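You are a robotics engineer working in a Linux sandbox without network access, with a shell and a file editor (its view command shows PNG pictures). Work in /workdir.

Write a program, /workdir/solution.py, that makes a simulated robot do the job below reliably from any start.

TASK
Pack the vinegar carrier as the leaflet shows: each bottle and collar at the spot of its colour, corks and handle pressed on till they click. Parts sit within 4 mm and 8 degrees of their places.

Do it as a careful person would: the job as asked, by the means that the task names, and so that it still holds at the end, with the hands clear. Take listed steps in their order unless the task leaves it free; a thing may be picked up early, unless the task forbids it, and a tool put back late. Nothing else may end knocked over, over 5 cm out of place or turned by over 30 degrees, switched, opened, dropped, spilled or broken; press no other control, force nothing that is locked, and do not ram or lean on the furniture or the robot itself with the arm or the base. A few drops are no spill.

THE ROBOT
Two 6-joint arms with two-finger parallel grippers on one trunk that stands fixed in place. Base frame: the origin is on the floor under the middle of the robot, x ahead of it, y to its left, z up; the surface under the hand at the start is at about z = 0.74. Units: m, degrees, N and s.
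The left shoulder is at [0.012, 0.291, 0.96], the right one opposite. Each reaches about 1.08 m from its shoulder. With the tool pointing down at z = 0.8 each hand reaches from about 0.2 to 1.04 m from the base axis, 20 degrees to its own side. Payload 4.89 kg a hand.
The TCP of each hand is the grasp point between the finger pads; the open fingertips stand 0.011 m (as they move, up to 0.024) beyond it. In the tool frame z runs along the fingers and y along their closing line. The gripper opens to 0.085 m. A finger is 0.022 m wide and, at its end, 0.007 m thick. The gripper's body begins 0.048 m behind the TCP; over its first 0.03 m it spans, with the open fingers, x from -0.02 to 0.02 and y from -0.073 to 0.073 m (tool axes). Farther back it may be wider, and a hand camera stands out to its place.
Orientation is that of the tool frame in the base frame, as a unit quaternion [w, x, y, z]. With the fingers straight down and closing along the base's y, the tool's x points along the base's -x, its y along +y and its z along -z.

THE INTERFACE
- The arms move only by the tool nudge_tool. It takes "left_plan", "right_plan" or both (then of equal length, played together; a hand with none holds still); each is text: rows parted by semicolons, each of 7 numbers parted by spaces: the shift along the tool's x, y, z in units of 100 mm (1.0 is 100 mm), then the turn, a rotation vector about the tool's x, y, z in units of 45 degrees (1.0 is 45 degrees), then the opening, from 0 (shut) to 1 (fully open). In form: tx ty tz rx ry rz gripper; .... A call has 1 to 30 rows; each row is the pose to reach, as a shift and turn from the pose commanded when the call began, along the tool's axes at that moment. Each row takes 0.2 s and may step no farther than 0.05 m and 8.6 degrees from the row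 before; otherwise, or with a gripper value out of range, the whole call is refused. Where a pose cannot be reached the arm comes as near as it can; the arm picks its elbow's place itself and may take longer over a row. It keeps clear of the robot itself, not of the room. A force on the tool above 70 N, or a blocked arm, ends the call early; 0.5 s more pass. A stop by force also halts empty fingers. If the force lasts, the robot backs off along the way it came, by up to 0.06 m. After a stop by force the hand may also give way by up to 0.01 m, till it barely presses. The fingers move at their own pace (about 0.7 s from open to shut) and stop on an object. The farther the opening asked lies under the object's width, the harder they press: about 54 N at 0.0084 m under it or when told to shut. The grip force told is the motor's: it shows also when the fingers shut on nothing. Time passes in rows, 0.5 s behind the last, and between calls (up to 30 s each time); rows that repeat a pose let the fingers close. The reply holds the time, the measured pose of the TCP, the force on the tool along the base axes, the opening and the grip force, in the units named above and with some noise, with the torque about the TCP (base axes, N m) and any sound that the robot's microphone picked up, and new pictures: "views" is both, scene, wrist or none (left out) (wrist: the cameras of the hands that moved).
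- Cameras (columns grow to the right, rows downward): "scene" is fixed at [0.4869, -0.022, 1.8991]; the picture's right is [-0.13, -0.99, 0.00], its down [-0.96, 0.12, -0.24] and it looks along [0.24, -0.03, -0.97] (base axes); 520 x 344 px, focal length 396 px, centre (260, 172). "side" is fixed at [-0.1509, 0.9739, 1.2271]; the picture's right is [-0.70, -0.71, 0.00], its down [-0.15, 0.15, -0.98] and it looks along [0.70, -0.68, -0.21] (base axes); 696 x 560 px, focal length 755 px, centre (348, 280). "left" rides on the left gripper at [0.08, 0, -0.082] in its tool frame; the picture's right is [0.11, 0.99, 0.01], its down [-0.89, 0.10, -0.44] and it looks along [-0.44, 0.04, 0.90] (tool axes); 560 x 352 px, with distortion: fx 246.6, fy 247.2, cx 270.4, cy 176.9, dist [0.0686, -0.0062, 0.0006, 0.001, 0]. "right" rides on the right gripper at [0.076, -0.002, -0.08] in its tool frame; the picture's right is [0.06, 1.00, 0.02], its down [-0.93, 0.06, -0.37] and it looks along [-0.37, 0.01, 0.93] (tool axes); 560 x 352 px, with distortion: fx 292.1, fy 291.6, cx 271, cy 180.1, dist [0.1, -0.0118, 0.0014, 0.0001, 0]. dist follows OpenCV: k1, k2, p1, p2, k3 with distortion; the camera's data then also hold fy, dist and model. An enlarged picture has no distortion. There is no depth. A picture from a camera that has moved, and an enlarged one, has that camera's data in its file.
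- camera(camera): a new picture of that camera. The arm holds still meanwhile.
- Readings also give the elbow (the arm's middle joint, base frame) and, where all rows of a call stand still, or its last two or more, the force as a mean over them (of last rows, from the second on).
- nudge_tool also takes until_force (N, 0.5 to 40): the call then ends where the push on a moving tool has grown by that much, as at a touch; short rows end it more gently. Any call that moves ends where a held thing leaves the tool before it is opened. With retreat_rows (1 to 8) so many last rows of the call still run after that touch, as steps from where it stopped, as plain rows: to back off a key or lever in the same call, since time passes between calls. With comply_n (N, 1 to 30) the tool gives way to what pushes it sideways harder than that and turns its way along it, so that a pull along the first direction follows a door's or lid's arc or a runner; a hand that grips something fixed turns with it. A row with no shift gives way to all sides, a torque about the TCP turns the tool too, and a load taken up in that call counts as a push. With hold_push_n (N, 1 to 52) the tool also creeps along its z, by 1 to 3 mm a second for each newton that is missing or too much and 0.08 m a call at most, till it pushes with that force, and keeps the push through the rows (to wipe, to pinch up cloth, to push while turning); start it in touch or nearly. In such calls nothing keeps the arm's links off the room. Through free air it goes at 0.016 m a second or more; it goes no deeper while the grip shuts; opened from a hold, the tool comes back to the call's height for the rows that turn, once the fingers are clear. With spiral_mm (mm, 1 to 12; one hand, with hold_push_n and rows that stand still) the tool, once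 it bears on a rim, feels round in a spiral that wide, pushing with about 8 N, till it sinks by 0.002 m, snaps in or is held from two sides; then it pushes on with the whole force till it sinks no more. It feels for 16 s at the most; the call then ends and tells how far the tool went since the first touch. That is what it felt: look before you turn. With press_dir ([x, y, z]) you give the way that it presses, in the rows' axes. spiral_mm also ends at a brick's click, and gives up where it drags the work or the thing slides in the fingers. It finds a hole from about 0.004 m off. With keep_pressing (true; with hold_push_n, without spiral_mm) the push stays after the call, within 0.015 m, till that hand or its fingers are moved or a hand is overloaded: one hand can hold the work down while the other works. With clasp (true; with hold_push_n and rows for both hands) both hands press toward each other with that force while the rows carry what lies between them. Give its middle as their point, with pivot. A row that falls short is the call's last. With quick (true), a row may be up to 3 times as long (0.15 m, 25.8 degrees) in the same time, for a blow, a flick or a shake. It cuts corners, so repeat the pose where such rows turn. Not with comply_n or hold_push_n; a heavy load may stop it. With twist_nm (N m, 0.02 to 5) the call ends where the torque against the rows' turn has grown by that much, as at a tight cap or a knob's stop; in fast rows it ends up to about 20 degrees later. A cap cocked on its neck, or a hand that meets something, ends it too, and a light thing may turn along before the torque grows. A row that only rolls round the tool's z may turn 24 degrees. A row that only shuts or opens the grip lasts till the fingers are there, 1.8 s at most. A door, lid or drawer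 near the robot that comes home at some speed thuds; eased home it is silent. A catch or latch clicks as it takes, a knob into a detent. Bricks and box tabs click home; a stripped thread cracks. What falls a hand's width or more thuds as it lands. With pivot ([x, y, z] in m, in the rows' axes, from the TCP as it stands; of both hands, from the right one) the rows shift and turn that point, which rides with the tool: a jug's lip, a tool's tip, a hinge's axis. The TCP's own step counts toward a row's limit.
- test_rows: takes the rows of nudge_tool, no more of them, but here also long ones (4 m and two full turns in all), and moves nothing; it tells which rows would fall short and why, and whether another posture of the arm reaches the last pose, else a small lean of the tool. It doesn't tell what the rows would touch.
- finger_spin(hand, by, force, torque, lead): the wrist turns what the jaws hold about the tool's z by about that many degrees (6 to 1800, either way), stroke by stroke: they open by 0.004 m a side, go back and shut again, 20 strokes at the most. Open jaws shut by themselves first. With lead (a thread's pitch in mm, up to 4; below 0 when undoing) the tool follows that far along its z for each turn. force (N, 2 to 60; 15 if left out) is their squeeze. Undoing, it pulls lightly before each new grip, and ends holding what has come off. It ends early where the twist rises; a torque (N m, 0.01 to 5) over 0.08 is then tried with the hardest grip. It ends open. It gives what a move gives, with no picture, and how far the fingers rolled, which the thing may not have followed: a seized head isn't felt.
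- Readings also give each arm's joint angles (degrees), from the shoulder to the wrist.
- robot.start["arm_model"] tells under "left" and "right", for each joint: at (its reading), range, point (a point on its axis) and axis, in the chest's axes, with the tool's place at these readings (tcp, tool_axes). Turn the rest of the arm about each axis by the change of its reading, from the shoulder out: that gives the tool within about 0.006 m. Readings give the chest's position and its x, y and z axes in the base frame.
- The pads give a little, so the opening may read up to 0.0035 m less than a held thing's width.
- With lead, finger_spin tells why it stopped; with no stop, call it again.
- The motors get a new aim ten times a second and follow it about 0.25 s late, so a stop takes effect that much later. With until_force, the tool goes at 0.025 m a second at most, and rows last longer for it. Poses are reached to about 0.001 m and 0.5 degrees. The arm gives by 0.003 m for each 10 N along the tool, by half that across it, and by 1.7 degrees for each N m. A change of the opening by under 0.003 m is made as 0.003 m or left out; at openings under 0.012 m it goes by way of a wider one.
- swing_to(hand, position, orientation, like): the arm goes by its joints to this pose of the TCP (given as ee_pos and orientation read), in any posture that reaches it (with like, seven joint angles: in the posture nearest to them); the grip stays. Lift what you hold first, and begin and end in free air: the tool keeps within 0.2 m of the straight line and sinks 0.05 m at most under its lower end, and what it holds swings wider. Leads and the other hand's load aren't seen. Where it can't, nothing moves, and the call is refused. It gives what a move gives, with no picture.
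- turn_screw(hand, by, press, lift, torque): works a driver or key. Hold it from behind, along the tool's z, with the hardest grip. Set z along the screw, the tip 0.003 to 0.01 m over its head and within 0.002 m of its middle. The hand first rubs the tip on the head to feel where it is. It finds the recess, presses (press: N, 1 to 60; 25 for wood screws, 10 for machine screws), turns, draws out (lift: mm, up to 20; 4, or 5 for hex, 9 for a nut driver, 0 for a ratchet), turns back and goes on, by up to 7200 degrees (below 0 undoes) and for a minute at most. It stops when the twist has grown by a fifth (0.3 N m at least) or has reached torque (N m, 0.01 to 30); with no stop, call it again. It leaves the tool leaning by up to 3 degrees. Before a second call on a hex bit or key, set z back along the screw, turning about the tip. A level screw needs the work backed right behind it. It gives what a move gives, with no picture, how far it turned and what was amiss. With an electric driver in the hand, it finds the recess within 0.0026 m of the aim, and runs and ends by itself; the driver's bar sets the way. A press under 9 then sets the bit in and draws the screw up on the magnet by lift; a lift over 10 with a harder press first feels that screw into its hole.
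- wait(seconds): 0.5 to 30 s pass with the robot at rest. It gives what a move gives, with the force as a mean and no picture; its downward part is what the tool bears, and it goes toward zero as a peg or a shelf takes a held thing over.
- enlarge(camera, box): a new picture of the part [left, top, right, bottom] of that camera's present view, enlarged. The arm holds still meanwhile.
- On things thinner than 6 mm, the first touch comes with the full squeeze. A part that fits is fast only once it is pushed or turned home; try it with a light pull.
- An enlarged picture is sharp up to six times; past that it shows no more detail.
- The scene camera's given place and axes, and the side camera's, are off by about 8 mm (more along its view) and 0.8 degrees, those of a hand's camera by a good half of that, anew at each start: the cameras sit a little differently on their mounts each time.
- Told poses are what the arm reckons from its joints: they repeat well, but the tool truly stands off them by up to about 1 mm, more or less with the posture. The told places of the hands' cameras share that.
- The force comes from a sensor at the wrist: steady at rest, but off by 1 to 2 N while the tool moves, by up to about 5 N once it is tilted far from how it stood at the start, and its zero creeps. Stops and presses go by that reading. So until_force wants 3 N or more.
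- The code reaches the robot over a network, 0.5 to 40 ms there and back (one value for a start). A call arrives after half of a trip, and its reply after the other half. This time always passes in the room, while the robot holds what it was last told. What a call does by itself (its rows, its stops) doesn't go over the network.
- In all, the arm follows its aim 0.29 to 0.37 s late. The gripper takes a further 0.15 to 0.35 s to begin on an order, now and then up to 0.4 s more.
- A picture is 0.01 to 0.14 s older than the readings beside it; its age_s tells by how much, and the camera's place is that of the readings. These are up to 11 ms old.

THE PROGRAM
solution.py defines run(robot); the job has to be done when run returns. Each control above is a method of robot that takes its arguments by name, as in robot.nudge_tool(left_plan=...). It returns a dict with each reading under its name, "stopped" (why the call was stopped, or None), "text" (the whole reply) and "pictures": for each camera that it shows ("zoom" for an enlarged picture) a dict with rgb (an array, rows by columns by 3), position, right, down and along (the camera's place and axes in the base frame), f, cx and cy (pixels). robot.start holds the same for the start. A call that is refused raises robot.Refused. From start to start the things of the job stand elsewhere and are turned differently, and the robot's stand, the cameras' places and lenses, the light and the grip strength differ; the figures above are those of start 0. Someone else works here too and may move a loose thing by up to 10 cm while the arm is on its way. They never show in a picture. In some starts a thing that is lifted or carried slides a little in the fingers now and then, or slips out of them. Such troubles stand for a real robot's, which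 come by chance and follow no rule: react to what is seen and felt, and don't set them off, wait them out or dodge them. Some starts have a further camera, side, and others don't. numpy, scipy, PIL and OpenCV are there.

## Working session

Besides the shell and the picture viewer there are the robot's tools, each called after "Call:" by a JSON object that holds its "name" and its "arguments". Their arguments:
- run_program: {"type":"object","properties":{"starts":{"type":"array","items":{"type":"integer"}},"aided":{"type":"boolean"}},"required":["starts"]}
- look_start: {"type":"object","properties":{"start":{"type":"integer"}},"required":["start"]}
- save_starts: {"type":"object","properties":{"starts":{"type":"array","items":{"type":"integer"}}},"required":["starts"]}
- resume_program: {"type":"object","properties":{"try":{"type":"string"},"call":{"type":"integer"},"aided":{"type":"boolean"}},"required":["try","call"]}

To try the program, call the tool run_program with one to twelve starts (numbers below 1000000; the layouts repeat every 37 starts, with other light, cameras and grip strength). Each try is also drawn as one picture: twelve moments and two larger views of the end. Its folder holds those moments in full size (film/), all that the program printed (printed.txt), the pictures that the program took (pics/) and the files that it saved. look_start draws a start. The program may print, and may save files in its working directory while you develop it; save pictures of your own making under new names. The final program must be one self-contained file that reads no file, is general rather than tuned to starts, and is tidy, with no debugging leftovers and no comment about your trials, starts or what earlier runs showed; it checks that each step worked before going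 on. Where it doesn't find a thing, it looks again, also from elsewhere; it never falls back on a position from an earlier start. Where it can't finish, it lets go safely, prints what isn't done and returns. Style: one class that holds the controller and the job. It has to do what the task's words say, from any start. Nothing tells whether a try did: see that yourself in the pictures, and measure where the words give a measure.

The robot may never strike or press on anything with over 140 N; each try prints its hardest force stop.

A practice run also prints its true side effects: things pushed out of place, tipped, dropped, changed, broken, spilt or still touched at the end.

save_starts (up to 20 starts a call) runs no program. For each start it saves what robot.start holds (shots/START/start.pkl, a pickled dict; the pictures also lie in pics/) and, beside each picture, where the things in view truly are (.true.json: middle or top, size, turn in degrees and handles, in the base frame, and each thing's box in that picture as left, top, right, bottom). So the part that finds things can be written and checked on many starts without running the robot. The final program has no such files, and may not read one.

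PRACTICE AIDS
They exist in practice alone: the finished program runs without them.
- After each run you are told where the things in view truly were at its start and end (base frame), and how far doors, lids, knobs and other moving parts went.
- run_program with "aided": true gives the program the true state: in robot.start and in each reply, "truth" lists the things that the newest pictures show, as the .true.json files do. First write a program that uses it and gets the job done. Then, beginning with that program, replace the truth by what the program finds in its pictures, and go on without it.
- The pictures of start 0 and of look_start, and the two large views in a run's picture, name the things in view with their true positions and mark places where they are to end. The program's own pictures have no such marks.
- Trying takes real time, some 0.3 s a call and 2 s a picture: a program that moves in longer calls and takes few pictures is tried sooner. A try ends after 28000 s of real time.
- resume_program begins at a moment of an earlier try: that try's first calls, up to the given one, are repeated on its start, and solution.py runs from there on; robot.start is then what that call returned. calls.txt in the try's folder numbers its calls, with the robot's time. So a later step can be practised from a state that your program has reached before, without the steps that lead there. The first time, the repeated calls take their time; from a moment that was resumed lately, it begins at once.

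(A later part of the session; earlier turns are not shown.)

```bash
cd /workdir && cat src/c_find.py src/d_arms.py
```

```text
# ---------------------------------------------------------------- finding things

# Colour against the table's: hue, how far it may stray, and the least saturation.
PAINTS = {"carrier": (65, 15, 0.35), "handle": (58, 18, 0.4), "rack": (50, 25, 0.3), "cork": (32, 32, 0.16),
          "red bottle": (22, 20, 0.4), "yellow bottle": (74, 20, 0.55), "green bottle": (82, 20, 0.55),
          "red collar": (20, 20, 0.5), "yellow collar": (75, 15, 0.55), "green collar": (150, 35, 0.22)}


def make_thing(kind, colour=None):
    """`model` is the shape as it lies; `fell` tells that it may lie on any side, `labelled` that its
    x axis points to its label; `moves` counts how often it was stood elsewhere; `tried` lists grips."""
    model = copy(SHAPES[kind])
    return SimpleNamespace(kind=kind, colour=colour, name=f"{colour} {kind}" if colour else kind,
                           upright=model, model=model, pose=None, scale=1.0, warmth=0.0, moves=0, tried=[],
                           known=False, fell=False, labelled=False, seated=False, done=False)


def models_of(thing):
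    return [thing.upright, *TIPPED.get(thing.kind, [])] if thing.fell else [thing.model]


def width_of(thing):
    return thing.model.width * thing.scale


def frame_of(model, scale):
    return shifted(model.frame, model.frame[:3, 3] * (scale - 1))


def own_pose(thing):
    """The pose of the thing's own axes, however it lies."""
    return thing.pose @ frame_of(thing.model, thing.scale)


def bodies_of(things):
    return [body for thing in things for body in placed(thing.model.solids, thing.pose, thing.scale)]


def chroma(view):
    """Red against green and yellow against blue, without the picture's colour cast."""
    if "chroma" not in view.cache:
        red, green, blue = cv2.split(np.log(cv2.GaussianBlur(view.rgb.astype(np.float32), (0, 0), 0.8) + 6))
        parts = [part - np.median(part[::3, ::3]) for part in (red - green, (red + green) / 2 - blue)]
        view.cache["chroma"] = cv2.merge(parts)
    return view.cache["chroma"]


def paint_map(view, thing, bodies=()):
    """1 where the picture has the thing's colour, -1 where it hasn't, 0 where other things cover it."""
    if thing.kind == "leaflet":
        light = cv2.dilate(view.rgb.min(2), np.ones((3, 3), np.uint8))
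        match = light > 0.8 * np.percentile(light, 98)
    else:
        hue, stray, least = PAINTS[thing.name]
        strengths, hues = cv2.cartToPolar(*cv2.split(chroma(view)), angleInDegrees=True)
        off = np.abs(wrapped(hues - hue))
        match = (1 + (stray - off) / 10).clip(0, 1) * (1.5 * strengths / least - 0.5).clip(0, 1)
    paint = 2 * match.astype(np.float32) - 1
    for body in [*bodies, *view.blinds]:
        corners = project(view, body.corners).clip(-1e4, 1e4)
        cv2.fillConvexPoly(paint, cv2.convexHull(corners.round().astype(np.int32)), 0)
    return without_border(paint)


def likely_poses(view, model, scale, paint, places, count):
    """The poses, among the places, at which a thing's colour stands out best."""
    places = places[in_frame(view, project(view, places + model.skin[0] * (0, 0, 1)))]
    if not len(places):
        return []

    def painted(points, turn):
        offsets = apply(pose_of(turn=(0, 0, turn)), points * scale)
        return sample(paint, project(view, places[:, None] + offsets)).mean(1)

    scores = np.array([painted(model.skin, turn) - 0.5 * painted(model.around, turn) for turn in model.turns])
    best, poses = scores.max(0), []
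    while len(poses) < count and best.max() > 0:
        index = best.argmax()
        poses.append(pose_of(places[index], (0, 0, model.turns[scores[:, index].argmax()])))
        best[length(places - places[index]) < 0.022] = -1
    return poses


def sightings(view, thing, table, bodies):
    """Fits of the thing anywhere on the table, the likeliest first. Each has a `merit` for its
    outline and colour, and the `warmth` of that colour, which is red against green."""
    results = []
    paint = paint_map(view, thing, [body for body in bodies if body.corners[:, 2].max() > table + 0.04])

    def free(places):
        return gap_to(places + (0, 0, 0.012), bodies) > 0.007

    for model in models_of(thing):
        places = disc(0.66, 0.004 + model.radius / 20) + (0.8, 0, table)
        step = 0.002 + model.radius / 60
        poses = likely_poses(view, model, thing.scale, paint, places[free(places)], 40 if model.round else 10)
        guesses = [search(view, model, swung(model, pose, 0.7 / model.radius), thing.scale,
                          disc(5.5 * step, step), step)[0] for pose in poses]
        guesses = sorted((guess for guess in guesses if free(guess[1][:3, 3])), key=lambda guess: -guess[0])
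        for _, pose in guesses[:6]:
            slack = (9, 9, 0, 0, 0, 0, 0) if model.round else (9, 9, 0, 0, 0, 3, 3)
            result = fit([view], model, pose, thing.scale, slack, bodies, np.array([2, 1.5, 1, 0.7, 0.5]) * step / MM)
            skin = project(view, apply(result.pose, model.skin * result.scale))[None]
            painted = sample(paint, skin)[0]
            share = painted.clip(min=0).sum() / (np.abs(painted).sum() + 1)
            red, green, _ = painted.clip(min=0.01) @ sample(view.rgb, skin)[0] + 1
            result.warmth = red / green
            result.merit = result.support * min(1, result.share / 0.6) * min(1, 0.2 + 1.5 * share)
            results.append(result)
    results.sort(key=lambda result: -result.merit)
    return [result for index, result in enumerate(results)
            if all(apart(result.pose, better.pose) > 0.012 for better in results[:index])]


def spot_votes(view, carrier, bodies):
    """For each long wall in view, how clearly it shows each order of the coloured spots."""
    hues = {"red": 0, "green": 175, "yellow": 80}
    patch = disc(3 * MM, MM)[:, (0, 2, 1)]
    eye, votes = view.pose[:3, 3], {}
    for side in (-1, 1):
        spots = np.array([(cell * CELL_PITCH, side * 34.5 * MM, 43 * MM) for cell in (-1, 0, 1)])
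        points = [apply(carrier.pose, (spots[:, None] + patch + (beside, 0, 0)) * carrier.scale)
                  for beside in (0, -16 * MM, 16 * MM)]
        pixels = [project(view, patches) for patches in points]
        if side * unit(eye - points[0][1, 0]) @ carrier.pose[:3, 1] > 0.15:
            shown = in_frame(view, pixels[0][:, 0]) & ~hidden(points[0][:, 0], eye, [*view.blinds, *bodies])
            spot, before, after = (np.median(sample(chroma(view), patches), axis=1) for patches in pixels)
            contrast = (spot - (before + after) / 2) * shown[:, None]
            for order in permutations(COLOURS):
                votes[side, order] = sum(min(0.3, seen @ toward(hues[colour])[:2])
                                         for colour, seen in zip(order, contrast))
    return votes


def label_bearing(view, bottle, bodies):
    """The way that a bottle's label faces, or None if the view shows neither of its ends.
    On the unrolled glass, an end is an upright edge at which the label's two level edges stop."""
    eye, foot = view.pose[:3, 3], bottle.pose[:3, 3]
    low, high = LABEL_HEIGHTS
    angles = bearing(eye - foot) + np.arange(-70, 71)
    circle = LABEL_RADIUS * np.array([toward(angle) for angle in angles])
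    points = foot + bottle.scale * np.array([circle + (0, 0, z) for z in np.linspace(low - 5 * MM, high + 5 * MM, 53)])
    pixels = project(view, points)
    blocked = hidden(points[::4].reshape(-1, 3), eye, [*view.blinds, *bodies]).reshape(-1, len(angles))
    shown = in_frame(view, pixels).all(0) & ~blocked.any(0)
    glass, floor = sample(view.layers, pixels), 2.5 * edge_noise(view)
    level = length(np.gradient(cv2.blur(glass, (7, 1)), axis=0))
    level = np.array([level[2:9].max(0), level[-9:-2].max(0)])
    level = (level ** 2 / (level ** 2 + floor ** 2)).mean(0)
    upright = np.percentile(length(np.gradient(cv2.blur(glass, (1, 7)), axis=1))[9:-9], 30, axis=0)
    upright = upright / (upright + floor)
    ends = [(upright[at] * (level[at + side * np.arange(3, 18)].mean() - level[at - side * np.arange(4, 14)].mean()),
             angles[at] + side * LABEL_ARC / 2)
            for at, side in product(range(20, 121), (-1, 1)) if shown[at - 15:at + 16].all()]
    score, way = max(ends, default=(0, 0))
    return way if score > 0.46 else None


# ---------------------------------------------------------------- the arms

FULL_OPENING = 0.085
UPPER_ARM, FOREARM, WRIST_ASIDE, WRIST_AHEAD, HAND_LENGTH = 0.425, 0.392, 0.134, 0.1, 0.242
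TRAVEL = 0.30       # height of the TCP over the table at which the hand clears everything
PAD = 0.011         # from a pad's middle to its sides and to the fingertip
PINCH = np.array([0, 0, 0.013])     # the middle of the pads, in the tool's frame
GIVE = 0.0003       # how far the arm yields to a newton along the tool
EASY_REACH = 0.85   # from an arm's foot, with the hand upright at that height


def tool_pose(place, heading):
    """The hand pointing down, with its camera looking toward the heading."""
    return pose_of(place, (0, 0, heading)) @ pose_of(turn=(0, 180, 0))


def lean_of(tool):
    return 180 - tilt_of(tool)


def leaned(tool, way, angle):
    return turned_in_place(tool, angle * toward(way - 90))


def tip_reach(opening):
    """How far the fingertips stand beyond the TCP."""
    return np.interp(opening, (0.026, 0.047, 0.066, 0.085), (0.024, 0.0215, 0.0175, 0.011))


def lowest_tip(tool, width):
    """The height of the lowest corner of the fingertips, as they close on a width."""
    corners = grid((-PAD, PAD), (-width / 2 - 0.008, width / 2 + 0.008)) + (0, 0, tip_reach(width))
    return apply(tool, corners)[:, 2].min()


def grip_for(tool, thing):
    """The pose of a thing's own axes in the tool's frame, once the pads have squared and centred it."""
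    grip = inverse(tool) @ thing.pose
    if thing.model.tipped:
        lying = pose_of(thing.pose[:3, 3], (0, 0, heading_of(tool)))
        grip = inverse(tool) @ lying @ frame_of(thing.model, thing.scale)
    if thing.kind == "handle":
        grip = turned_about(grip, PINCH, np.degrees(np.cross(grip[:3, 1], (0, np.sign(grip[1, 1]), 0))))
    return grip if thing.kind == "carrier" else shifted(grip, (0, -grip[1, 3], 0))


def told_pose(reply, name):
    pose = pose_of(reply[f"{name}_ee_pos"])
    pose[:3, :3] = Rotation.from_quat(np.roll(reply[f"{name}_orientation"], -1)).as_matrix()
    return pose


def arm_for(hand, tool):
    """The arm's posture for a pose of the TCP: where its joints are, and if it gets there."""
    wrist = apply(tool, (0, 0, -HAND_LENGTH))
    out = wrist - hand.foot
    swing = bearing(out) + hand.side * np.degrees(np.arcsin(min(1, WRIST_ASIDE / length(out[:2]))))
    across = toward(swing + 90)
    ahead = unit(np.cross(tool[:3, 2], across))
    knuckle = wrist - WRIST_AHEAD * ahead
    end = knuckle + hand.side * WRIST_ASIDE * across
    stretch, line = length(end - hand.foot), unit(end - hand.foot)
    along = min(UPPER_ARM, (stretch ** 2 + UPPER_ARM ** 2 - FOREARM ** 2) / (2 * stretch))
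    elbow = hand.foot + along * line + np.sqrt(UPPER_ARM ** 2 - along ** 2) * np.cross(line, across)
    twist = bearing((-ahead @ tool[:3, 0], -ahead @ tool[:3, 1]))
    return SimpleNamespace(joints=(wrist, knuckle, end, elbow), swing=swing, twist=twist,
                           spare=UPPER_ARM + FOREARM - 0.008 - stretch)


def reaches(hand, tool):
    """Whether the arm gets to the pose, and to a little over it."""
    arms = [arm_for(hand, shifted(tool, (0, 0, lift))) for lift in (0, 0.07)]
    return all(0 < arm.spare < 0.6 and abs(arm.twist) < 165 for arm in arms)


def lookout(hand, place, heading):
    """A pose for looking that the arm can take, as near as may be to the one asked for."""
    out = (place - hand.foot) * (1, 1, 0)
    tool = tool_pose(hand.foot + unit(out) * min(length(out), EASY_REACH + 0.05), heading)
    twist = arm_for(hand, tool).twist
    return turned_in_place(tool, (0, 0, np.clip(twist, -155, 155) - twist))


def within_reach(hand, tool):
    """The pose, leaned outward as little as it takes for the arm to get there."""
    way = bearing(tool[:3, 3] - hand.foot)
    for _ in range(25):
        if arm_for(hand, tool).spare > 0:
            break
        tool = leaned(tool, way, 1.5)
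    return tool


def between(start, end, pace, spin=0.0):
    """Poses from one to the other, in steps that a row may take; `spin` tells which way round."""
    shift = end[:3, 3] - start[:3, 3]
    rest = turn_of(end @ inverse(turned_in_place(start, (0, 0, spin))))
    count = max(1, int(np.ceil(max(length(shift) / pace, (abs(spin) + length(rest)) / 8) - 0.02)))
    return [shifted(turned_in_place(turned_in_place(start, (0, 0, part * spin)), part * rest), part * shift)
            for part in np.arange(1, count + 1) / count]


def rows_to(hand, start, end, pace):
    """A straight way for the TCP on which the wrist stays within its range."""
    before, after = arm_for(hand, start), arm_for(hand, end)
    rows = [start]
    for pose in between(start, end, pace, after.swing + after.twist - before.swing - before.twist):
        rows += between(rows[-1], within_reach(hand, pose), 0.048)
    return rows[1:]


def finger_bodies(opening):
    """The fingertips, the links behind them and the palm, in the tool's frame."""
    half, tip = opening / 2 / MM, tip_reach(opening) / MM
    finger = [(half + 0.5, tip), (half + 8, tip), (half + 14, tip - 38), (half + 0.5, tip - 38)]
    links = [(half + 2, tip - 35), (half + 26, tip - 38), (half + 34, tip - 48), (54 + 0.4 * half, -80), (8, -80)]
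    bodies = [solid([(x, side * y, z) for x in (-depth, depth) for y, z in section])
              for depth, section in ((11.5, finger), (19, links)) for side in (-1, 1)]
    return bodies + [block((-18, 18), (-25, 25), (-100, -46))]


def arm_spheres(hand, tool, opening):
    """Centres and radii of spheres that cover the fingers, hand, camera, wrist and forearm."""
    half, tip = opening / 2 / MM, tip_reach(opening) / MM
    spheres = [(*(hand.rig[:3, 3] / MM + (6, 0, -13)), 22), (55, 0, -110, 15)]
    spheres += [(0, 0, z, 41) for z in (-90, -120, -150, -180, -210)]
    for side in (-1, 1):
        spheres += [(x, side * (half + 4), tip - up, 5) for x in (-7, 7) for up in (5, 20)]
        spheres += [(x, side * (half + 7), tip - 45, 10) for x in (-10, 10)]
        spheres += [(0, side * (half + 21), tip - 50, 14), (0, side * (40 + 0.4 * half), -68, 19)]
        spheres += [(-41, side * 10, z, 16) for z in (-92, -110)]
    spheres = np.array(spheres) * MM
    joints = arm_for(hand, tool).joints
    links = np.vstack([np.linspace(a, b, count) for a, b, count in zip(joints, joints[1:], (3, 4, 9))])
    return np.vstack([apply(tool, spheres[:, :3]), links]), np.r_[spheres[:, 3], np.full(len(links), 0.05)]


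def clearance(hand, tool, opening, obstacles):
    """The least gap between the arm and the obstacle points, on the way down to this pose too."""
    centres, radii = arm_spheres(hand, tool, opening)
    dx, dy, dz = (centres[:, None, k] - obstacles[:, k] for k in range(3))
    return float((np.sqrt((dx * dx + dy * dy + dz.clip(min=0) ** 2).min(1, initial=1)) - radii).min())
```

View /workdir/v/a.png

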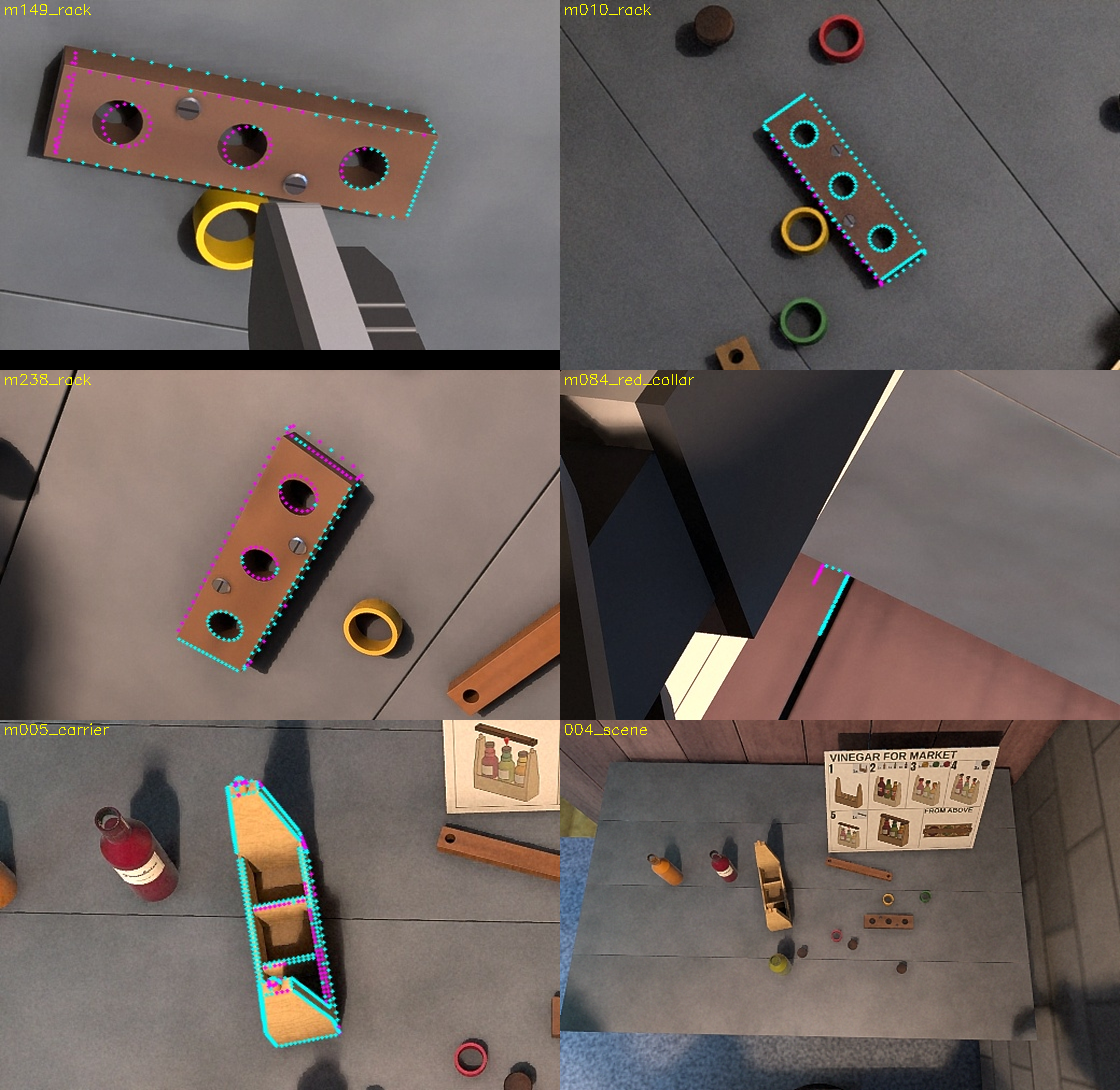

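```bash
cd /workdir && cat src/a_shapes.py src/b_vision.py
```

```text
"""Packs the vinegar carrier: bottles, collars, corks, handle.

Things are found by fitting their outlines to the edges in the pictures: first in the
scene camera, then from close by in the hand cameras, whose mounts are measured on the
carrier. Lengths are in metres and angles in degrees; a pose is a 4 x 4 matrix.
"""
from contextlib import suppress
from copy import copy
from itertools import islice, permutations, product
from types import SimpleNamespace

import cv2
import numpy as np
from scipy.spatial import ConvexHull, cKDTree
from scipy.spatial.transform import Rotation

MM = 0.001
COLOURS = ("red", "green", "yellow")

# Proportions of the kit; its common scale is measured at each start.
FLOOR, WALL, POST_TOP, PEG_TOP = 8 * MM, 61 * MM, 204.5 * MM, 221 * MM
CELL_PITCH, POST_AT = 62 * MM, 96.5 * MM
BOTTLE_RADIUS, BOTTLE_HEIGHT, COLLAR_SEAT = 26 * MM, 172 * MM, 134 * MM
LABEL_RADIUS, LABEL_HEIGHTS, LABEL_ARC = 26.5 * MM, (56 * MM, 98 * MM), 110
CORK_STEM = 16 * MM


# ---------------------------------------------------------------- poses

def pose_of(place=(0, 0, 0), turn=(0, 0, 0)):
    """Pose from a position and a rotation vector."""
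    pose = np.eye(4)
    pose[:3, :3] = cv2.Rodrigues(np.radians(np.asarray(turn, float)))[0]
    pose[:3, 3] = place
    return pose


def inverse(pose):
    return np.linalg.inv(pose)


def apply(pose, points):
    return np.asarray(points) @ pose[:3, :3].T + pose[:3, 3]


def shifted(pose, shift):
    return pose_of(shift) @ pose


def at_height(pose, z):
    return shifted(pose, (0, 0, z - pose[2, 3]))


def turned_about(pose, point, turn):
    return pose_of(point, turn) @ shifted(pose, -point)


def turned_in_place(pose, turn):
    return turned_about(pose, pose[:3, 3], turn)


def turn_of(pose):
    return Rotation.from_matrix(pose[:3, :3]).as_rotvec(degrees=True)


def bearing(vector):
    return float(np.degrees(np.arctan2(vector[1], vector[0])))


def toward(angle):
    return np.array([np.cos(np.radians(angle)), np.sin(np.radians(angle)), 0.0])


def wrapped(angle, period=360):
    return (angle + period / 2) % period - period / 2


def heading_of(pose):
    return bearing(pose[:3, 1]) - 90


def tilt_of(pose):
    return float(np.degrees(np.arccos(np.clip(pose[2, 2], -1, 1))))


def length(vectors):
    return np.linalg.norm(vectors, axis=-1)


def apart(a, b):
    """Level distance between two poses."""
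    return float(length(a[:2, 3] - b[:2, 3]))


def unit(vectors):
    return vectors / (length(vectors)[..., None] + 1e-12)


def grid(xs, ys):
    return np.array([(x, y, 0.0) for x in xs for y in ys])


def disc(radius, step):
    """Level offsets on a grid within a radius, nearest first."""
    ticks = np.arange(-(radius // step), radius // step + 1) * step
    offsets = grid(ticks, ticks)
    offsets = offsets[length(offsets) <= radius + 1e-9]
    return offsets[np.argsort(length(offsets), kind="stable")]


# ---------------------------------------------------------------- shapes (built in mm)

def solid(corners):
    """Convex body, as its corners and its bounding planes."""
    corners = np.asarray(corners, float) * MM
    planes = np.unique(ConvexHull(corners).equations.round(7), axis=0)
    return SimpleNamespace(corners=corners, planes=planes)


def block(xs, ys, zs):
    return solid([(x, y, z) for x in xs for y in ys for z in zs])


def ring(radius, z, x=0.0, count=36):
    """Points and tangents of a level circle."""
    angles = np.arange(count) * 2 * np.pi / count
    cos, sin = np.cos(angles), np.sin(angles)
    return np.c_[x + radius * cos, radius * sin, z + 0 * cos, -sin, cos, 0 * cos]


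def polyline(*corners, step=5.0):
    """Points and tangents along straight edges."""
    parts = []
    for a, b in zip(np.array(corners[:-1], float), np.array(corners[1:], float)):
        count = max(3, int(length(b - a) / step))
        along = (np.arange(count)[:, None] + 1) / (count + 1)
        parts.append(np.c_[a + along * (b - a), np.tile(unit(b - a), (count, 1))])
    return np.vstack(parts)


def turned(*profile, x=0.0):
    """Convex body of revolution from (radius, z) pairs."""
    return solid(np.vstack([ring(radius, z, x, 20)[:, :3] for radius, z in profile]))


def placed(bodies, pose, scale=1.0):
    """The bodies of a shape in the base frame."""
    result = []
    for body in bodies:
        normals = body.planes[:, :3] @ pose[:3, :3].T
        result.append(SimpleNamespace(corners=apply(pose, body.corners * scale),
                                      planes=np.c_[normals, body.planes[:, 3] * scale - normals @ pose[:3, 3]]))
    return result


def shape(solids, edges, skin, flanks=(), turns=(0,), grip=(0, 0), frame=np.eye(4)):
    """A thing's model.

    solids, edges, skin: its bodies, its sharp edges, and points that bear its colour
    flanks: conical faces (x, lower radius, lower z, upper radius, upper z, samples)
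    turns: the ways in which it may be turned on the table
    grip: its width between the pads, and the pads' height over its foot
    frame: where its own axes are, if it lies tipped over
    """
    corners = np.vstack([body.corners for body in solids])
    middle, half = (corners.min(0) + corners.max(0)) / 2, np.ptp(corners, axis=0) / 2
    around = middle * (1, 1, 0) + ring(1.3, 0, count=16)[:, :3].clip(-1, 1) * (half + 0.015)
    edges, skin = np.vstack(edges) * [MM, MM, MM, 1, 1, 1], np.vstack(skin)[:, :3] * MM
    return SimpleNamespace(solids=solids, edges=edges, flanks=flanks, skin=skin, around=around,
                           points=np.vstack([edges[::2, :3], skin]), turns=turns, round=len(turns) == 1,
                           corners=corners, middle=middle, half=half, radius=length(corners - middle).max(),
                           width=grip[0] * MM, pad=grip[1] * MM, frame=frame, tipped=tilt_of(frame) > 1, cargo=[])


def tipped(model, tip, turns, grip):
    """A model as it lies after tipping over."""
    corners = apply(pose_of(turn=tip), model.corners)
    frame = pose_of(-corners.min(0) - np.ptp(corners, axis=0) * (0.5, 0.5, 0), tip)
    solids = placed(model.solids, frame)
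    edges = np.c_[apply(frame, model.edges[:, :3]) / MM, model.edges[:, 3:] @ frame[:3, :3].T]
    body = solids[0].corners / MM
    skin = [body.mean(0) + part * (body[::3] - body.mean(0)) for part in (0.25, 0.5, 0.75)]
    return shape(solids, [edges], skin, model.flanks, turns, grip, frame)


def carrier_shape():
    top, rim = 204.5, 61
    gable = [(-33.3, 0), (-33.7, 67), (-13.9, top), (13.9, top), (33.7, 67), (33.3, 0)]
    solids, edges, skin, flanks = [block((-102.5, 102.5), (-33.3, 33.3), (0, 8))], [], [], []
    for side in (-1, 1):
        inner, outer, peg = side * 90.5, side * 102.5, side * 96.5
        wall, divider = (side * 29.6, side * 33.7), (side * 29.5, side * 33.4)
        solids += [solid([(x, y, z) for x in (inner, outer) for y, z in gable]),
                   block((-inner, inner), wall, (8, rim)),
                   block(divider, (-29.6, 29.6), (0, 59.5)),
                   turned((5, top), (5, 218), (3.5, 221), x=peg)]
        edges += [polyline(*[(outer, y, z) for y, z in gable + gable[:1]]),
                  polyline(*[(inner, y, z) for y, z in gable[1:-1]]),
                  polyline((-outer, side * 33.3, 0), (outer, side * 33.3, 0), step=8),
                  ring(3.5, 221, peg, 10)]
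        edges += [polyline((inner, y, top), (outer, y, top)) for y in (-13.9, 13.9)]
        edges += [polyline((-inner, y, rim), (inner, y, rim)) for y in wall]
        edges += [polyline((x, -29.6, 59.5), (x, 29.6, 59.5)) for x in divider]
        skin += [polyline((-inner, side * 31, rim), (inner, side * 31, rim), step=25),
                 polyline((peg, 0, 40), (peg, 0, top), step=25)]
        flanks.append((peg, 5, top, 5, 218, 3))
    return shape(solids, edges, skin, flanks, range(0, 180, 6), grip=(12, 181))


def bottle_shape():
    body, shoulder, neck, foot, top = 26, 110.5, 12.5, 136, 172
    return shape([turned((body, 0), (body, shoulder), (neck, foot)), turned((neck, foot), (neck, top))],
                 [ring(neck, top), ring(10.5, top), ring(body, shoulder), ring(body, 2, count=16)],
                 [ring(21, 121, count=16)],
                 [(0, body, 10, body, shoulder, 12), (0, body, shoulder, neck, foot, 4),
                  (0, neck, foot, neck, top, 8)], grip=(25, 156))


def collar_shape():
    return shape([turned((16.5, 0), (16.5, 16))], [ring(radius, z) for radius in (16.5, 13.5) for z in (0, 16)],
                 [ring(15, 16, count=16)], [(0, 16.5, 0, 16.5, 16, 4)], grip=(33, 14))


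def cork_shape():
    return shape([turned((15, 17), (15, 26), (13.5, 28)), turned((9, 0), (9, 17))],
                 [ring(15, 26), ring(15, 17), ring(13.5, 28, count=18), ring(9, 0, count=18)],
                 [ring(10, 28, count=10), ring(4, 28, count=4)],
                 [(0, 15, 17, 15, 26, 3), (0, 9, 0, 9, 17, 5)], grip=(30, 24))


def leaflet_shape():
    sheet = [(-210, 0, 4), (210, 0, 4), (210, 148, 261), (-210, 148, 261)]
    return shape([solid(sheet + [(x, y, 0) for x in (-210, 210) for y in (0, 190)])],
                 [polyline(*sheet, sheet[0], step=12)],
                 [polyline((-210, 148 * up, 4 + 257 * up), (210, 148 * up, 4 + 257 * up), step=25)
                  for up in np.linspace(0.03, 0.97, 10)], turns=range(-140, -39, 4))


def bar_shape(half_length, half_width, height, holes, hole_radius):
    corners = [(-half_length, -half_width), (half_length, -half_width),
               (half_length, half_width), (-half_length, half_width)]
    edges = [ring(hole_radius, height, x, 20) for x in holes]
    for index, (a, b) in enumerate(zip(corners, corners[1:] + corners[:1])):
        edges += [polyline((*a, height), (*b, height), step=2.5 if index % 2 else 6),
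                  polyline((*a, height), (*a, 0), (*b, 0), step=8)]
    skin = [polyline((-half_length, y, height), (half_length, y, height), step=18)
            for y in (-0.6 * half_width, 0.6 * half_width)]
    return shape([block((-half_length, half_length), (-half_width, half_width), (0, height))],
                 edges, skin, turns=range(0, 180, 6), grip=(2 * half_width, 14))


SHAPES = {"carrier": carrier_shape(), "bottle": bottle_shape(), "collar": collar_shape(),
          "cork": cork_shape(), "handle": bar_shape(108.5, 12, 16, (-96.5, 96.5), 5.3),
          "rack": bar_shape(75, 20, 20, (-50, 0, 50), 9.5), "leaflet": leaflet_shape()}
TIPPED = {"bottle": [tipped(SHAPES["bottle"], (0, 90, 0), range(0, 360, 6), (52, 72))],
          "collar": [tipped(SHAPES["collar"], (0, 90, 0), range(0, 180, 12), (33, 8))],
          "cork": [tipped(SHAPES["cork"], (0, tip, 0), range(0, 360, step), (30, 24))
                   for tip, step in ((71, 15), (90, 15), (180, 360))]}


def hidden(points, eye, bodies):
    """Which points have one of the bodies between them and the eye."""
    result = np.zeros(len(points), bool)
    for body in bodies:
        outside = points @ body.planes[:, :3].T + body.planes[:, 3] + 0.15 * MM
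        rate = (eye - points) @ body.planes[:, :3].T + 1e-12
        crossing = -outside / rate
        enters = np.where(rate < 0, crossing, 0).max(1).clip(min=0)
        leaves = np.where(rate > 0, crossing, 1).min(1).clip(max=1)
        result |= enters < leaves
    return result


def gap_to(points, bodies):
    """About how far each point lies from the nearest body."""
    gaps = [(points @ body.planes[:, :3].T + body.planes[:, 3]).max(-1) for body in bodies]
    return np.min([np.ones(points.shape[:-1]), *gaps], 0)


def outline(model, eye):
    """Points and tangents of the edges that show from the eye, all in the shape's frame."""
    parts, own_eye = [model.edges], apply(inverse(model.frame), eye)
    for *cone, count in model.flanks:
        x, r0, z0, r1, z1 = np.array(cone) * MM
        off = own_eye[:2] - (x, 0)
        cosine = (r0 + (r1 - r0) * (own_eye[2] - z0) / (z1 - z0)) / (length(off) + 1e-9)
        if abs(cosine) < 0.9:
            for side in (-1, 1):
                out = toward(bearing(off) + side * np.degrees(np.arccos(cosine)))
                a, b = apply(model.frame, [out * r0 + (x, 0, z0), out * r1 + (x, 0, z1)])
                along = (np.arange(count)[:, None] + 0.5) / count
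                parts.append(np.c_[a + along * (b - a), np.tile(unit(b - a), (count, 1))])
    edges = np.vstack(parts)
    edges = edges[length(np.cross(edges[:, 3:], unit(eye - edges[:, :3]))) > 0.15]
    return edges[~hidden(edges[:, :3], eye, model.solids + model.cargo)]


# ---------------------------------------------------------------- pictures

def camera_pose(picture):
    pose = pose_of(picture["position"])
    axes = np.array([picture["right"], picture["down"], picture["along"]], float).T
    pose[:3, :3] = Rotation.from_matrix(axes).as_matrix()
    return pose


def make_view(picture, mount=np.eye(4), bias=(0, 0, 0), blinds=()):
    """A picture made ready for measuring. Its layers are brightness and two colour contrasts.
    `mount` and `bias` correct the camera's told pose; `blinds` block the sight."""
    rgb, f, centre = np.asarray(picture["rgb"]), picture["f"], np.array([picture["cx"], picture["cy"]])
    if picture.get("dist") is not None:
        lens = np.array([[f, 0, centre[0]], [0, picture["fy"], centre[1]], [0, 0, 1]])
        ideal = np.array([[f, 0, centre[0]], [0, f, centre[1]], [0, 0, 1]])
        maps = cv2.initUndistortRectifyMap(lens, np.array(picture["dist"], float), None, ideal,
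                                           rgb.shape[1::-1], cv2.CV_32FC1)
        rgb = cv2.remap(rgb, *maps, cv2.INTER_LINEAR, borderMode=cv2.BORDER_REPLICATE)
    red, green, blue = cv2.split(cv2.GaussianBlur(rgb.astype(np.float32), (0, 0), 1.4))
    brightness = cv2.GaussianBlur(rgb.astype(np.float32).mean(2), (0, 0), 0.9)
    layers = cv2.merge([brightness, 1.5 * (red - green), 0.6 * (red + green) - 1.2 * blue])
    return SimpleNamespace(rgb=rgb, layers=layers, f=f, centre=centre - 0.5, size=np.array(rgb.shape[1::-1]),
                           pose=shifted(camera_pose(picture), bias) @ mount, blinds=list(blinds), cache={})


def project(view, points, pose=None):
    pose = view.pose if pose is None else pose
    local = (points - pose[:3, 3]) @ pose[:3, :3]
    return view.centre + view.f * local[..., :2] / local[..., 2:].clip(min=0.01)


def pixels_per_metre(view, points):
    return view.f / ((points - view.pose[:3, 3]) @ view.pose[:3, 2]).clip(min=0.01)


def in_frame(view, pixels, margin=3):
    return ((pixels >= margin) & (pixels < view.size - margin)).all(-1)


def sample(image, pixels):
    """Interpolated values at a two-dimensional array of pixels."""
    pixels = pixels.astype(np.float32)
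    return np.concatenate([cv2.remap(image, pixels[start:start + 30000], None, cv2.INTER_LINEAR,
                                     borderMode=cv2.BORDER_REPLICATE)
                           for start in range(0, len(pixels), 30000)])


def without_border(image):
    image[[0, -1]] = 0
    image[:, [0, -1]] = 0
    return image


def edge_noise(view):
    """Size of the layers' slope where there is no edge."""
    if "noise" not in view.cache:
        slope = (view.layers[::3, 2:] - view.layers[::3, :-2]) / 2
        view.cache["noise"] = float(np.median(length(slope))) + 0.1
    return view.cache["noise"]


def edge_field(view, blur):
    """Edge directions as double-angle vectors, about 1 long on any clear edge, spread over `blur` pixels."""
    blur = max(0.5, round(2 * blur) / 2)
    if blur not in view.cache:
        gx, gy = (cv2.Sobel(view.layers, cv2.CV_32F, *order, scale=1 / 8) for order in ((1, 0), (0, 1)))
        xx, yy, xy = (gx * gx).sum(2), (gy * gy).sum(2), (gx * gy).sum(2)
        tensor = cv2.GaussianBlur(cv2.merge([xx - yy, 2 * xy, xx + yy]), (0, 0), blur)
        floor = (2.5 * edge_noise(view)) ** 2
        field = cv2.GaussianBlur(tensor[..., :2] / (tensor[..., 2:] + floor), (0, 0), blur / 2)
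        view.cache[blur] = without_border(field)
    return view.cache[blur]


def visible_edges(view, model, pose, scale, bodies=()):
    """Outline points (shape's frame, unscaled) that the view shows, with pixels and unit normals."""
    eye = view.pose[:3, 3]
    edges = outline(model, apply(inverse(pose), eye) / scale)
    points = apply(pose, edges[:, :3] * scale)
    pixels = project(view, points)
    along = unit(project(view, points + 0.1 * MM * edges[:, 3:] @ pose[:3, :3].T) - pixels)
    shown = in_frame(view, pixels) & ~hidden(points, eye, [*view.blinds, *bodies])
    return SimpleNamespace(points=edges[shown, :3], pixels=pixels[shown], share=shown.mean(),
                           normals=along[shown][:, ::-1] * (1, -1),
                           density=pixels_per_metre(view, points[shown]))


def match_edges(view, edges, reach):
    """Looks across each outline point, within `reach` metres, for the picture's edge.
    Adds where it is (`found`), how far off in pixels (`off`) and how clear, 0 to 1."""
    span = np.maximum(reach * edges.density, 2.0)[:, None]
    steps = np.linspace(-1, 1, 2 * int(min(span.max(), 30) * 1.5) + 3)
    across, along = edges.normals[:, None], edges.normals[:, None, ::-1] * (1, -1)
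    line = edges.pixels[:, None] + (steps * span)[..., None] * across
    breadth = (1.5 * MM * edges.density).clip(max=8)
    strip = [line + part * breadth[:, None, None] * along for part in np.linspace(-1, 1, 5)]

    def slope(way):
        return length(np.mean([sample(view.layers, at + way) - sample(view.layers, at - way) for at in strip], 0)) / 2

    strength, sideways = slope(across), slope(along)
    before, here, after = strength[:, :-2], strength[:, 1:-1], strength[:, 2:]
    clear = (here - 1.5 * sideways[:, 1:-1]).clip(min=0) * (here >= before) * (here > after)
    rows, best = np.arange(len(line)), (np.sqrt(clear) * (1 - 0.7 * steps[1:-1] ** 2)).argmax(1)
    a, b, c = before[rows, best], here[rows, best], after[rows, best]
    between = (0.5 * (a - c) / np.minimum(a - 2 * b + c, -1e-9)).clip(-0.5, 0.5)
    edges.off = (steps[best + 1] + between * (steps[1] - steps[0])) * span[:, 0]
    edges.found = edges.pixels + edges.off[:, None] * edges.normals
    edges.clear = (clear[rows, best] * np.sqrt(1 + breadth / 2) / (2 * edge_noise(view)) - 0.4).clip(0, 1)
    return edges


def support_of(edges):
    """The share of an outline that lies on edges: in all, and of the parts that face the worst way."""
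    hits = edges.clear * (np.abs(edges.off) < np.maximum(0.6 * MM * edges.density, 1.0))
    facing = (edges.normals @ ring(1, 0)[:, :2].T) ** 2 + 0.005
    return hits.mean(), (hits @ facing / facing.sum(0)).min()


def fit(views, model, pose, scale, slack, bodies=(), reaches=(3, 2, 1.2, 0.8, 0.6), axes=np.eye(3),
        loose_mount=False):
    """Draws a shape's outline onto the edges in the views.

    `slack` tells how far the guess may be off: shift along the axes (mm), turn about them, and
    size (percent); 0 holds a value fixed. With `loose_mount` the camera's mount is fitted too,
    and the views' poses are corrected. `share` in the result is how much of the outline is in
    sight, and `support` how much of that lies on edges."""
    slack = np.r_[slack, np.multiply((3, 3, 7, 0.4, 0.4, 0.4), loose_mount)]
    free, values = np.flatnonzero(slack), np.zeros(13)
    pivot = apply(pose, model.middle * scale)
    cameras = [view.pose for view in views]

    def state(v):
        return (pose_of(pivot + axes @ v[:3] * MM, axes @ v[3:6]) @ shifted(pose, -pivot),
                scale * (1 + v[6] / 100), pose_of(v[7:10] * MM, v[10:]))

    def matches(reach):
        where, size, mount = state(values)
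        result = []
        for view, camera in zip(views, cameras):
            view.pose = camera @ mount
            edges = visible_edges(view, model, where, size, bodies)
            if len(edges.points) >= 8:
                edges.tolerance = np.maximum(0.3 * reach * MM * edges.density, 0.5)
                result.append((view, camera, match_edges(view, edges, reach * MM)))
        return result

    def misses(v, pairs):
        where, size, mount = state(v)
        return np.concatenate([((project(view, apply(where, e.points * size), camera @ mount) - e.found)
                                * e.normals).sum(1) / e.tolerance for view, camera, e in pairs])

    for reach in reaches:
        pairs = matches(reach)
        if not pairs or not len(free):
            break
        clear = np.concatenate([edges.clear for _, _, edges in pairs])
        miss = misses(values, pairs)
        slopes = np.stack([(misses(values + 0.01 * np.eye(13)[k], pairs) - miss) / 0.01 for k in free], 1)
        step = np.zeros(len(free))
        for _ in range(5):
            weighted = slopes.T * clear / (1 + (miss + slopes @ step) ** 2)
            step = -np.linalg.solve(weighted @ slopes + np.diag(slack[free] ** -2),
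                                    weighted @ miss + values[free] * slack[free] ** -2)
        values[free] += step
    shown = [edges for _, _, edges in matches(0.8)]
    where, size, mount = state(values)
    support, weakest = np.mean([support_of(edges) for edges in shown] or [(0, 0)], 0)
    return SimpleNamespace(model=model, pose=where, scale=size, mount=mount, support=support, weakest=weakest,
                           shown=shown, share=max([edges.share for edges in shown], default=0.0))


def best_of(results):
    return max(results, key=lambda result: result.support)


def edge_scores(view, model, pose, scale, offsets, step, bodies=()):
    """How well the outline lies along edges when the thing is shifted by each offset."""
    edges = visible_edges(view, model, pose, scale, bodies)
    if edges.share < 0.2:
        return np.zeros(len(offsets))
    thin = slice(None, None, 1 + len(edges.points) // 160)
    points, (nx, ny) = apply(pose, edges.points[thin] * scale), edges.normals[thin].T
    field = edge_field(view, 0.4 * step * np.median(edges.density))
    found = sample(field, project(view, points + offsets[:, None]))
    return (found * np.c_[nx * nx - ny * ny, 2 * nx * ny]).sum(2).mean(1)


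def search(view, model, poses, scale, offsets, step, bodies=(), count=1):
    """Among the poses, each shifted by the offsets, those that suit the edges best, with their scores."""
    scores = np.array([edge_scores(view, model, pose, scale, offsets, step, bodies) for pose in poses])
    best, found = scores.max(0), []
    while len(found) < count and best.max() > -np.inf:
        index = best.argmax()
        found.append((best[index], shifted(poses[scores[:, index].argmax()], offsets[index])))
        best[length(offsets - offsets[index]) < 2.2 * MM] = -np.inf
    return found


def swung(model, pose, swing):
    """The pose, turned on the table by up to `swing` either way."""
    turns = np.linspace(-swing, swing, 9) if swing < 90 else np.arange(0, 360, 0.3 / model.radius)
    return [turned_in_place(pose, (0, 0, turn)) for turn in ([0] if model.round else turns)]


def identify(view, models, scales, guess, doubt, bodies, rough):
    """The best fit of one of the models, at one of the sizes, within `doubt` of a guess.
    `rough` allows for a camera whose mount hasn't been measured."""
    step, results = max(MM, doubt / 10), []
    reaches = (5, 4, 3, 2, 1.5, 1, 0.8) if rough else (2, 1.5, 1, 0.8, 0.6)
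    for model, scale in product(models, scales):
        poses = swung(model, guess, 180 if len(models) > 1 else 300 * doubt)
        slack = (5, 5, 0, 0, 0, 0 if model.round else 5, len(scales) > 1)
        for _, pose in search(view, model, poses, scale, disc(doubt, step), step, bodies, 1 if rough else 5):
            results.append(fit([copy(view)], model, pose, scale, slack, bodies, reaches, loose_mount=rough))
            if results[-1].support > 0.88:
                break
    return best_of(results)
```

```bash
cd /workdir && cat debug_tail.py; cat rp.py; cat lg.sh; ls
```

```text
# ======================= development only
import pickle, time, traceback
np.set_printoptions(precision=1, suppress=True, linewidth=200)
_fit = fit
_last = {}
def fit(views, *a, **k):
    r = _fit(views, *a, **k); _last.update(r=r, views=views, args=a); return r
_best_of = best_of
def best_of(results):
    r = _best_of(results); _last['r'] = r; return r
_make_view = make_view
def make_view(picture, *a, **k):
    v = _make_view(picture, *a, **k); v.picture = picture; return v
_N = {'red bottle': 'rasp', 'green bottle': 'tarr', 'yellow bottle': 'honey', 'red collar': 'red neck', 'green collar': 'green neck', 'yellow collar': 'yellow neck'}
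class Debug(Packer):
    def __init__(s, robot):
        s.f = open('log.txt', 'w'); s.moves = []; s.views = []; s.n = 0; s.calls = 0; s.truth = []; s.seen = {}; s.brought = []
        for name in ('camera', 'enlarge', 'nudge_tool'):
            def wrap(fn):
                def g(**k):
                    r = fn(**k); s.calls += 1
                    if r.get('pictures') and r.get('truth') is not None: s.truth = r['truth']; s.watch()
                    return r
                return g
            setattr(robot, name, wrap(getattr(robot, name)))
        super().__init__(robot)
    def watch(s):
        held = [apply(s.tool(h) @ h.grip, h.held.model.middle * h.held.scale) for h in s.hands if h.held]
        for x in s.truth:
            c = np.array(x['centre']); old = s.seen.setdefault(x['name'], [])
            d = min([length(c - o) for o in old], default=0)
            if d > 0.004 and len(old) >= (3 if 'cork' in x['name'] else 1) and not any(length(c - h) < 0.01 for h in held) and not any(t.known and length(c - apply(t.pose, t.model.middle * t.scale)) < 0.004 for t in s.things):
                s.log('** moved', x['name'], c * 1000, 'by %.0f' % (d * 1000), 'tilt', x.get('tilt'))
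            if d > 0.004 or not old: old.append(c)
    def log(s, *a):
        print('%3d %5.1f' % (s.calls, s.now['clock']), *a, file=s.f, flush=True)
    def err(s, t, pose):
        T = [x for x in s.truth if _N.get(t.name, t.name) in x['name']]
        if not T: return ''
        c = apply(pose, t.model.middle * t.scale); x = min(T, key=lambda x: length(c - x['centre']))
        return 'err %s tilt %s' % ((c - x['centre']) * 1000, x.get('tilt')) + ('' if t.model.round else ' yaw %.1f' % wrapped(heading_of(pose) - x['yaw'], 180))
    def draw(s, tag):
        r = _last['r']
        for k, v in enumerate(_last['views']):
            im = (v.rgb * 1.3).clip(0, 255).astype(np.uint8).copy()
            if len(r.shown) == len(_last['views']):
                e = r.shown[k]; ok = e.clear * (np.abs(e.off) < np.maximum(0.0006 * e.density, 1)) > 0.5
                for p, o in zip(e.pixels, ok): cv2.circle(im, (int(p[0] * 16), int(p[1] * 16)), 20, (0, 255, 255) if o else (255, 0, 255), -1, cv2.LINE_AA, 4)
            cv2.imwrite('m%03d_%s%s.jpg' % (s.calls, tag.replace(' ', '_'), k or ''), im[..., ::-1])
    def look(s, camera, points=None):
        v = super().look(camera, points)
        p = dict(v.picture); p['rgb'] = cv2.imencode('.png', np.asarray(p['rgb']))[1]
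        s.views.append(dict(call=s.calls, cam=camera.name, pic=p, mount=camera.mount, bias=camera.bias, truth=s.truth, table=s.table,
                            tool=None if camera is s.scene else s.tool(camera), opening=s.now.get(camera.name + '_opening'), grip=getattr(camera, 'grip', None),
                            things=[(t.name, t.pose, t.scale, t.known, t.seated) for t in s.things]))
        return v
    def play(s, hand, poses, **o):
        before = hand.aim; r = super().play(hand, poses, **o); n = s.now; h = hand.name
        s.moves.append(dict(call=s.calls, hand=h, step=inverse(before) @ poses[-1], told=s.tool(hand), goal=poses[-1], rows=len(poses), stopped=n['stopped'], o=o, held=hand.held and hand.held.kind, force=n[h + '_wrist_force']))
        t = s.tool(hand)
        s.log('  move', h[0], len(poses), t[:3, 3] * 1000, 'off', (t - poses[-1])[:3, 3] * 1000, turn_of(t @ inverse(poses[-1])), 'F', n[h + '_wrist_force'], 'op %.1f/%.1f g %.0f' % (n[h + '_opening'] * 1000, hand.opening * 1000, n[h + '_grip_force']), o or '', n.get('heard') or '',
              (n['stopped'] or '')[:150].replace('the force on the tool changed by as much as was asked', 'touch').split('; the comm')[0], 'REACH' if 'reach' in n['text'] else '')
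        return r
    def measure(s, camera, thing, doubt, guess=None):
        g = thing.pose if guess is None else guess
        ok = super().measure(camera, thing, doubt, guess); r = _last['r']
        s.log('measure', camera.name, thing.name, ok, 'sup %.2f/%.2f sh %.2f' % (r.support, r.weakest, r.share) + ' TIP %.0f' % tilt_of(r.model.frame) * r.model.tipped, r.pose[:3, 3] * 1000, 'd', (r.pose - g)[:2, 3] * 1000, s.err(thing, r.pose)); s.draw(thing.name)
        return ok
    def note_grip(s, hand, tag, g):
        r = hand.seeming; t = hand.held; m = t.model.middle * t.scale; G = hand.grip; l = _last['r']; s0 = s.seeming0.grip
        s.log(tag, t.name, 'sup %.2f/%.2f sh %.2f' % (l.support, l.weakest, l.share), apply(G, m) * 1000, 'd', (apply(G, m) - apply(g, m)) * 1000, 'raw', (apply(l.grip, m) - apply(s0, m)) * 1000, '%.1f' % turn_of(l.grip @ inverse(s0))[1], s.err(t, s.tool(hand) @ G)); s.draw('held ' + t.name)
    def grip(s, hand, thing):
        g = grip_for(s.tool(hand), thing); super().grip(hand, thing); s.seeming0 = hand.seeming; s.note_grip(hand, 'took', g)
    def check_grip(s, hand):
        g = hand.grip; ok = super().check_grip(hand); s.note_grip(hand, 'grip', g); return ok
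    def read_label(s, hand, bottle):
        ok = super().read_label(hand, bottle); T = [x for x in s.truth if _N[bottle.name] in x['name']]
        s.log('label', bottle.name, ok, round(wrapped(heading_of(bottle.pose) - T[0]['yaw'] + 90)) if T and ok else ''); return ok
    def calibrate(s, hand):
        try: super().calibrate(hand)
        finally:
            r = _last['r']; s.draw('calib')
            s.log('calib', hand.name, 'sup %.2f' % r.support, 'scale %.4f' % r.scale, r.mount[:3, 3] * 1000, turn_of(r.mount), 'table %.4f' % s.table, hand.bias * 1000, s.scene.bias * 1000, s.front, s.order, s.err(s.carrier, r.pose))
    def pack(s, part):
        s.log('== pack', part.name); super().pack(part)
    def bring_near(s, thing):
        s.log('== bring', thing.name); s.brought.append(thing.kind); super().bring_near(thing)
def run(robot):
    global print
    d = Debug(robot); _print = print
    def print(*a, **k):
        if not k: d.log('!!', *a); a = [str(x)[:100] for x in a]
        _print(*a, **k)
    try: d.run()
    except Exception: traceback.print_exc()
    robot.camera(camera='scene'); T = d.truth; C = [x for x in T if 'carrier' in x['name']]
    if C and d.order:
        C = C[0]; s = d.carrier.scale; P = pose_of(C['centre'], (0, 0, heading_of(d.carrier.pose))); o = []
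        for t in d.parts:
            c = d.place_of(t)[:3, 3]; X = [x for x in T if _N.get(t.name, t.name) in x['name']]
            if not X: o.append('?'); continue
            x = min(X, key=lambda x: length(c - x['centre'])); b = t if t.kind == 'bottle' else t.base
            w = np.array([0 if t.kind == 'handle' else (d.order.index(b.colour) - 1) * 62, 0, {'bottle': 94, 'collar': 150, 'cork': 178, 'handle': 212.5}[t.kind] - 110.5]) * s
            o.append('%.1f' % length(apply(inverse(P), x['centre']) * 1000 - w) + ('/%d' % wrapped(x['yaw'] - C['yaw']) if t.kind == 'bottle' else '') + (' T%d' % x['tilt'] if x['tilt'] > 2 else ''))
        _print('off', *o)
    print('calls', d.calls, 'clock', d.now['clock'], 'cpu %.0f' % time.process_time(), *d.brought)
    pickle.dump(dict(moves=d.moves, views=d.views), open('log.pkl', 'wb'))
"""offline replay helpers"""
import pickle,glob,re
exec(open('/workdir/final.py').read())
np.set_printoptions(precision=2,suppress=True,linewidth=200)
def runs(tag): return sorted(glob.glob(f'/workdir/runs/{tag}_start*'),key=lambda d:int(d.split('start')[1]))
def load(d):
    if '/' not in d: d='/workdir/runs/'+d
    D=pickle.load(open(d+'/log.pkl','rb')); D['V']={v['call']:v for v in D['views']}; D['M']={m['call']:m for m in D['moves']}; D['L']=open(d+'/log.txt').read().splitlines(); return D
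def view_of(v):
    p=dict(v['pic']); p['rgb']=cv2.imdecode(p['rgb'],1)
    return make_view(p,v['mount'],v['bias'],[] if v['tool'] is None else placed(finger_bodies(v['opening']),v['tool']))
def things_of(v):
    T=[]
    for n,p,s,k,se in v['things']:
        t=make_thing(n.split()[-1], n.split()[0] if ' ' in n else None); t.pose,t.scale,t.known,t.seated=p,s,k,se; T.append(t)
    return T
#!/bin/sh
# lg.sh run from to
awk -v a=$2 -v b=$3 '$1>=a && $1<=b' /workdir/runs/$1/log.txt | sed 's/^ *//; s/ off \[[^]]*\] \[[^]]*\]//; s/stopped in row/row/; s/(left hand)//; s/(right hand)//; s/{.until_force.: /uf/; s/\[ */[/g; s/,//g; s/move //; s/measure /M /' | tr -s ' ' | cut -d' ' -f1,3- | cut -c1-150
bench.py
build.sh
data.py
dbg.py
debug_tail.py
e1.py
e2.py
e3.py
e4.py
e5.py
e6.py
e7.py
e8.py
ed.py
final.py
lab.py
lab_data.py
lg.sh
lib0.py
mont.py
mont2.py
pics
rp.py
runs
sheet.py
shots
solution.py
src
src_v1
st.py
start0
t1.py
t2.py
t3.py
t4.py
t5.py
t6.py
t7.py
t8.py
t9.py
v
x1_tail.py
x2_tail.py
```

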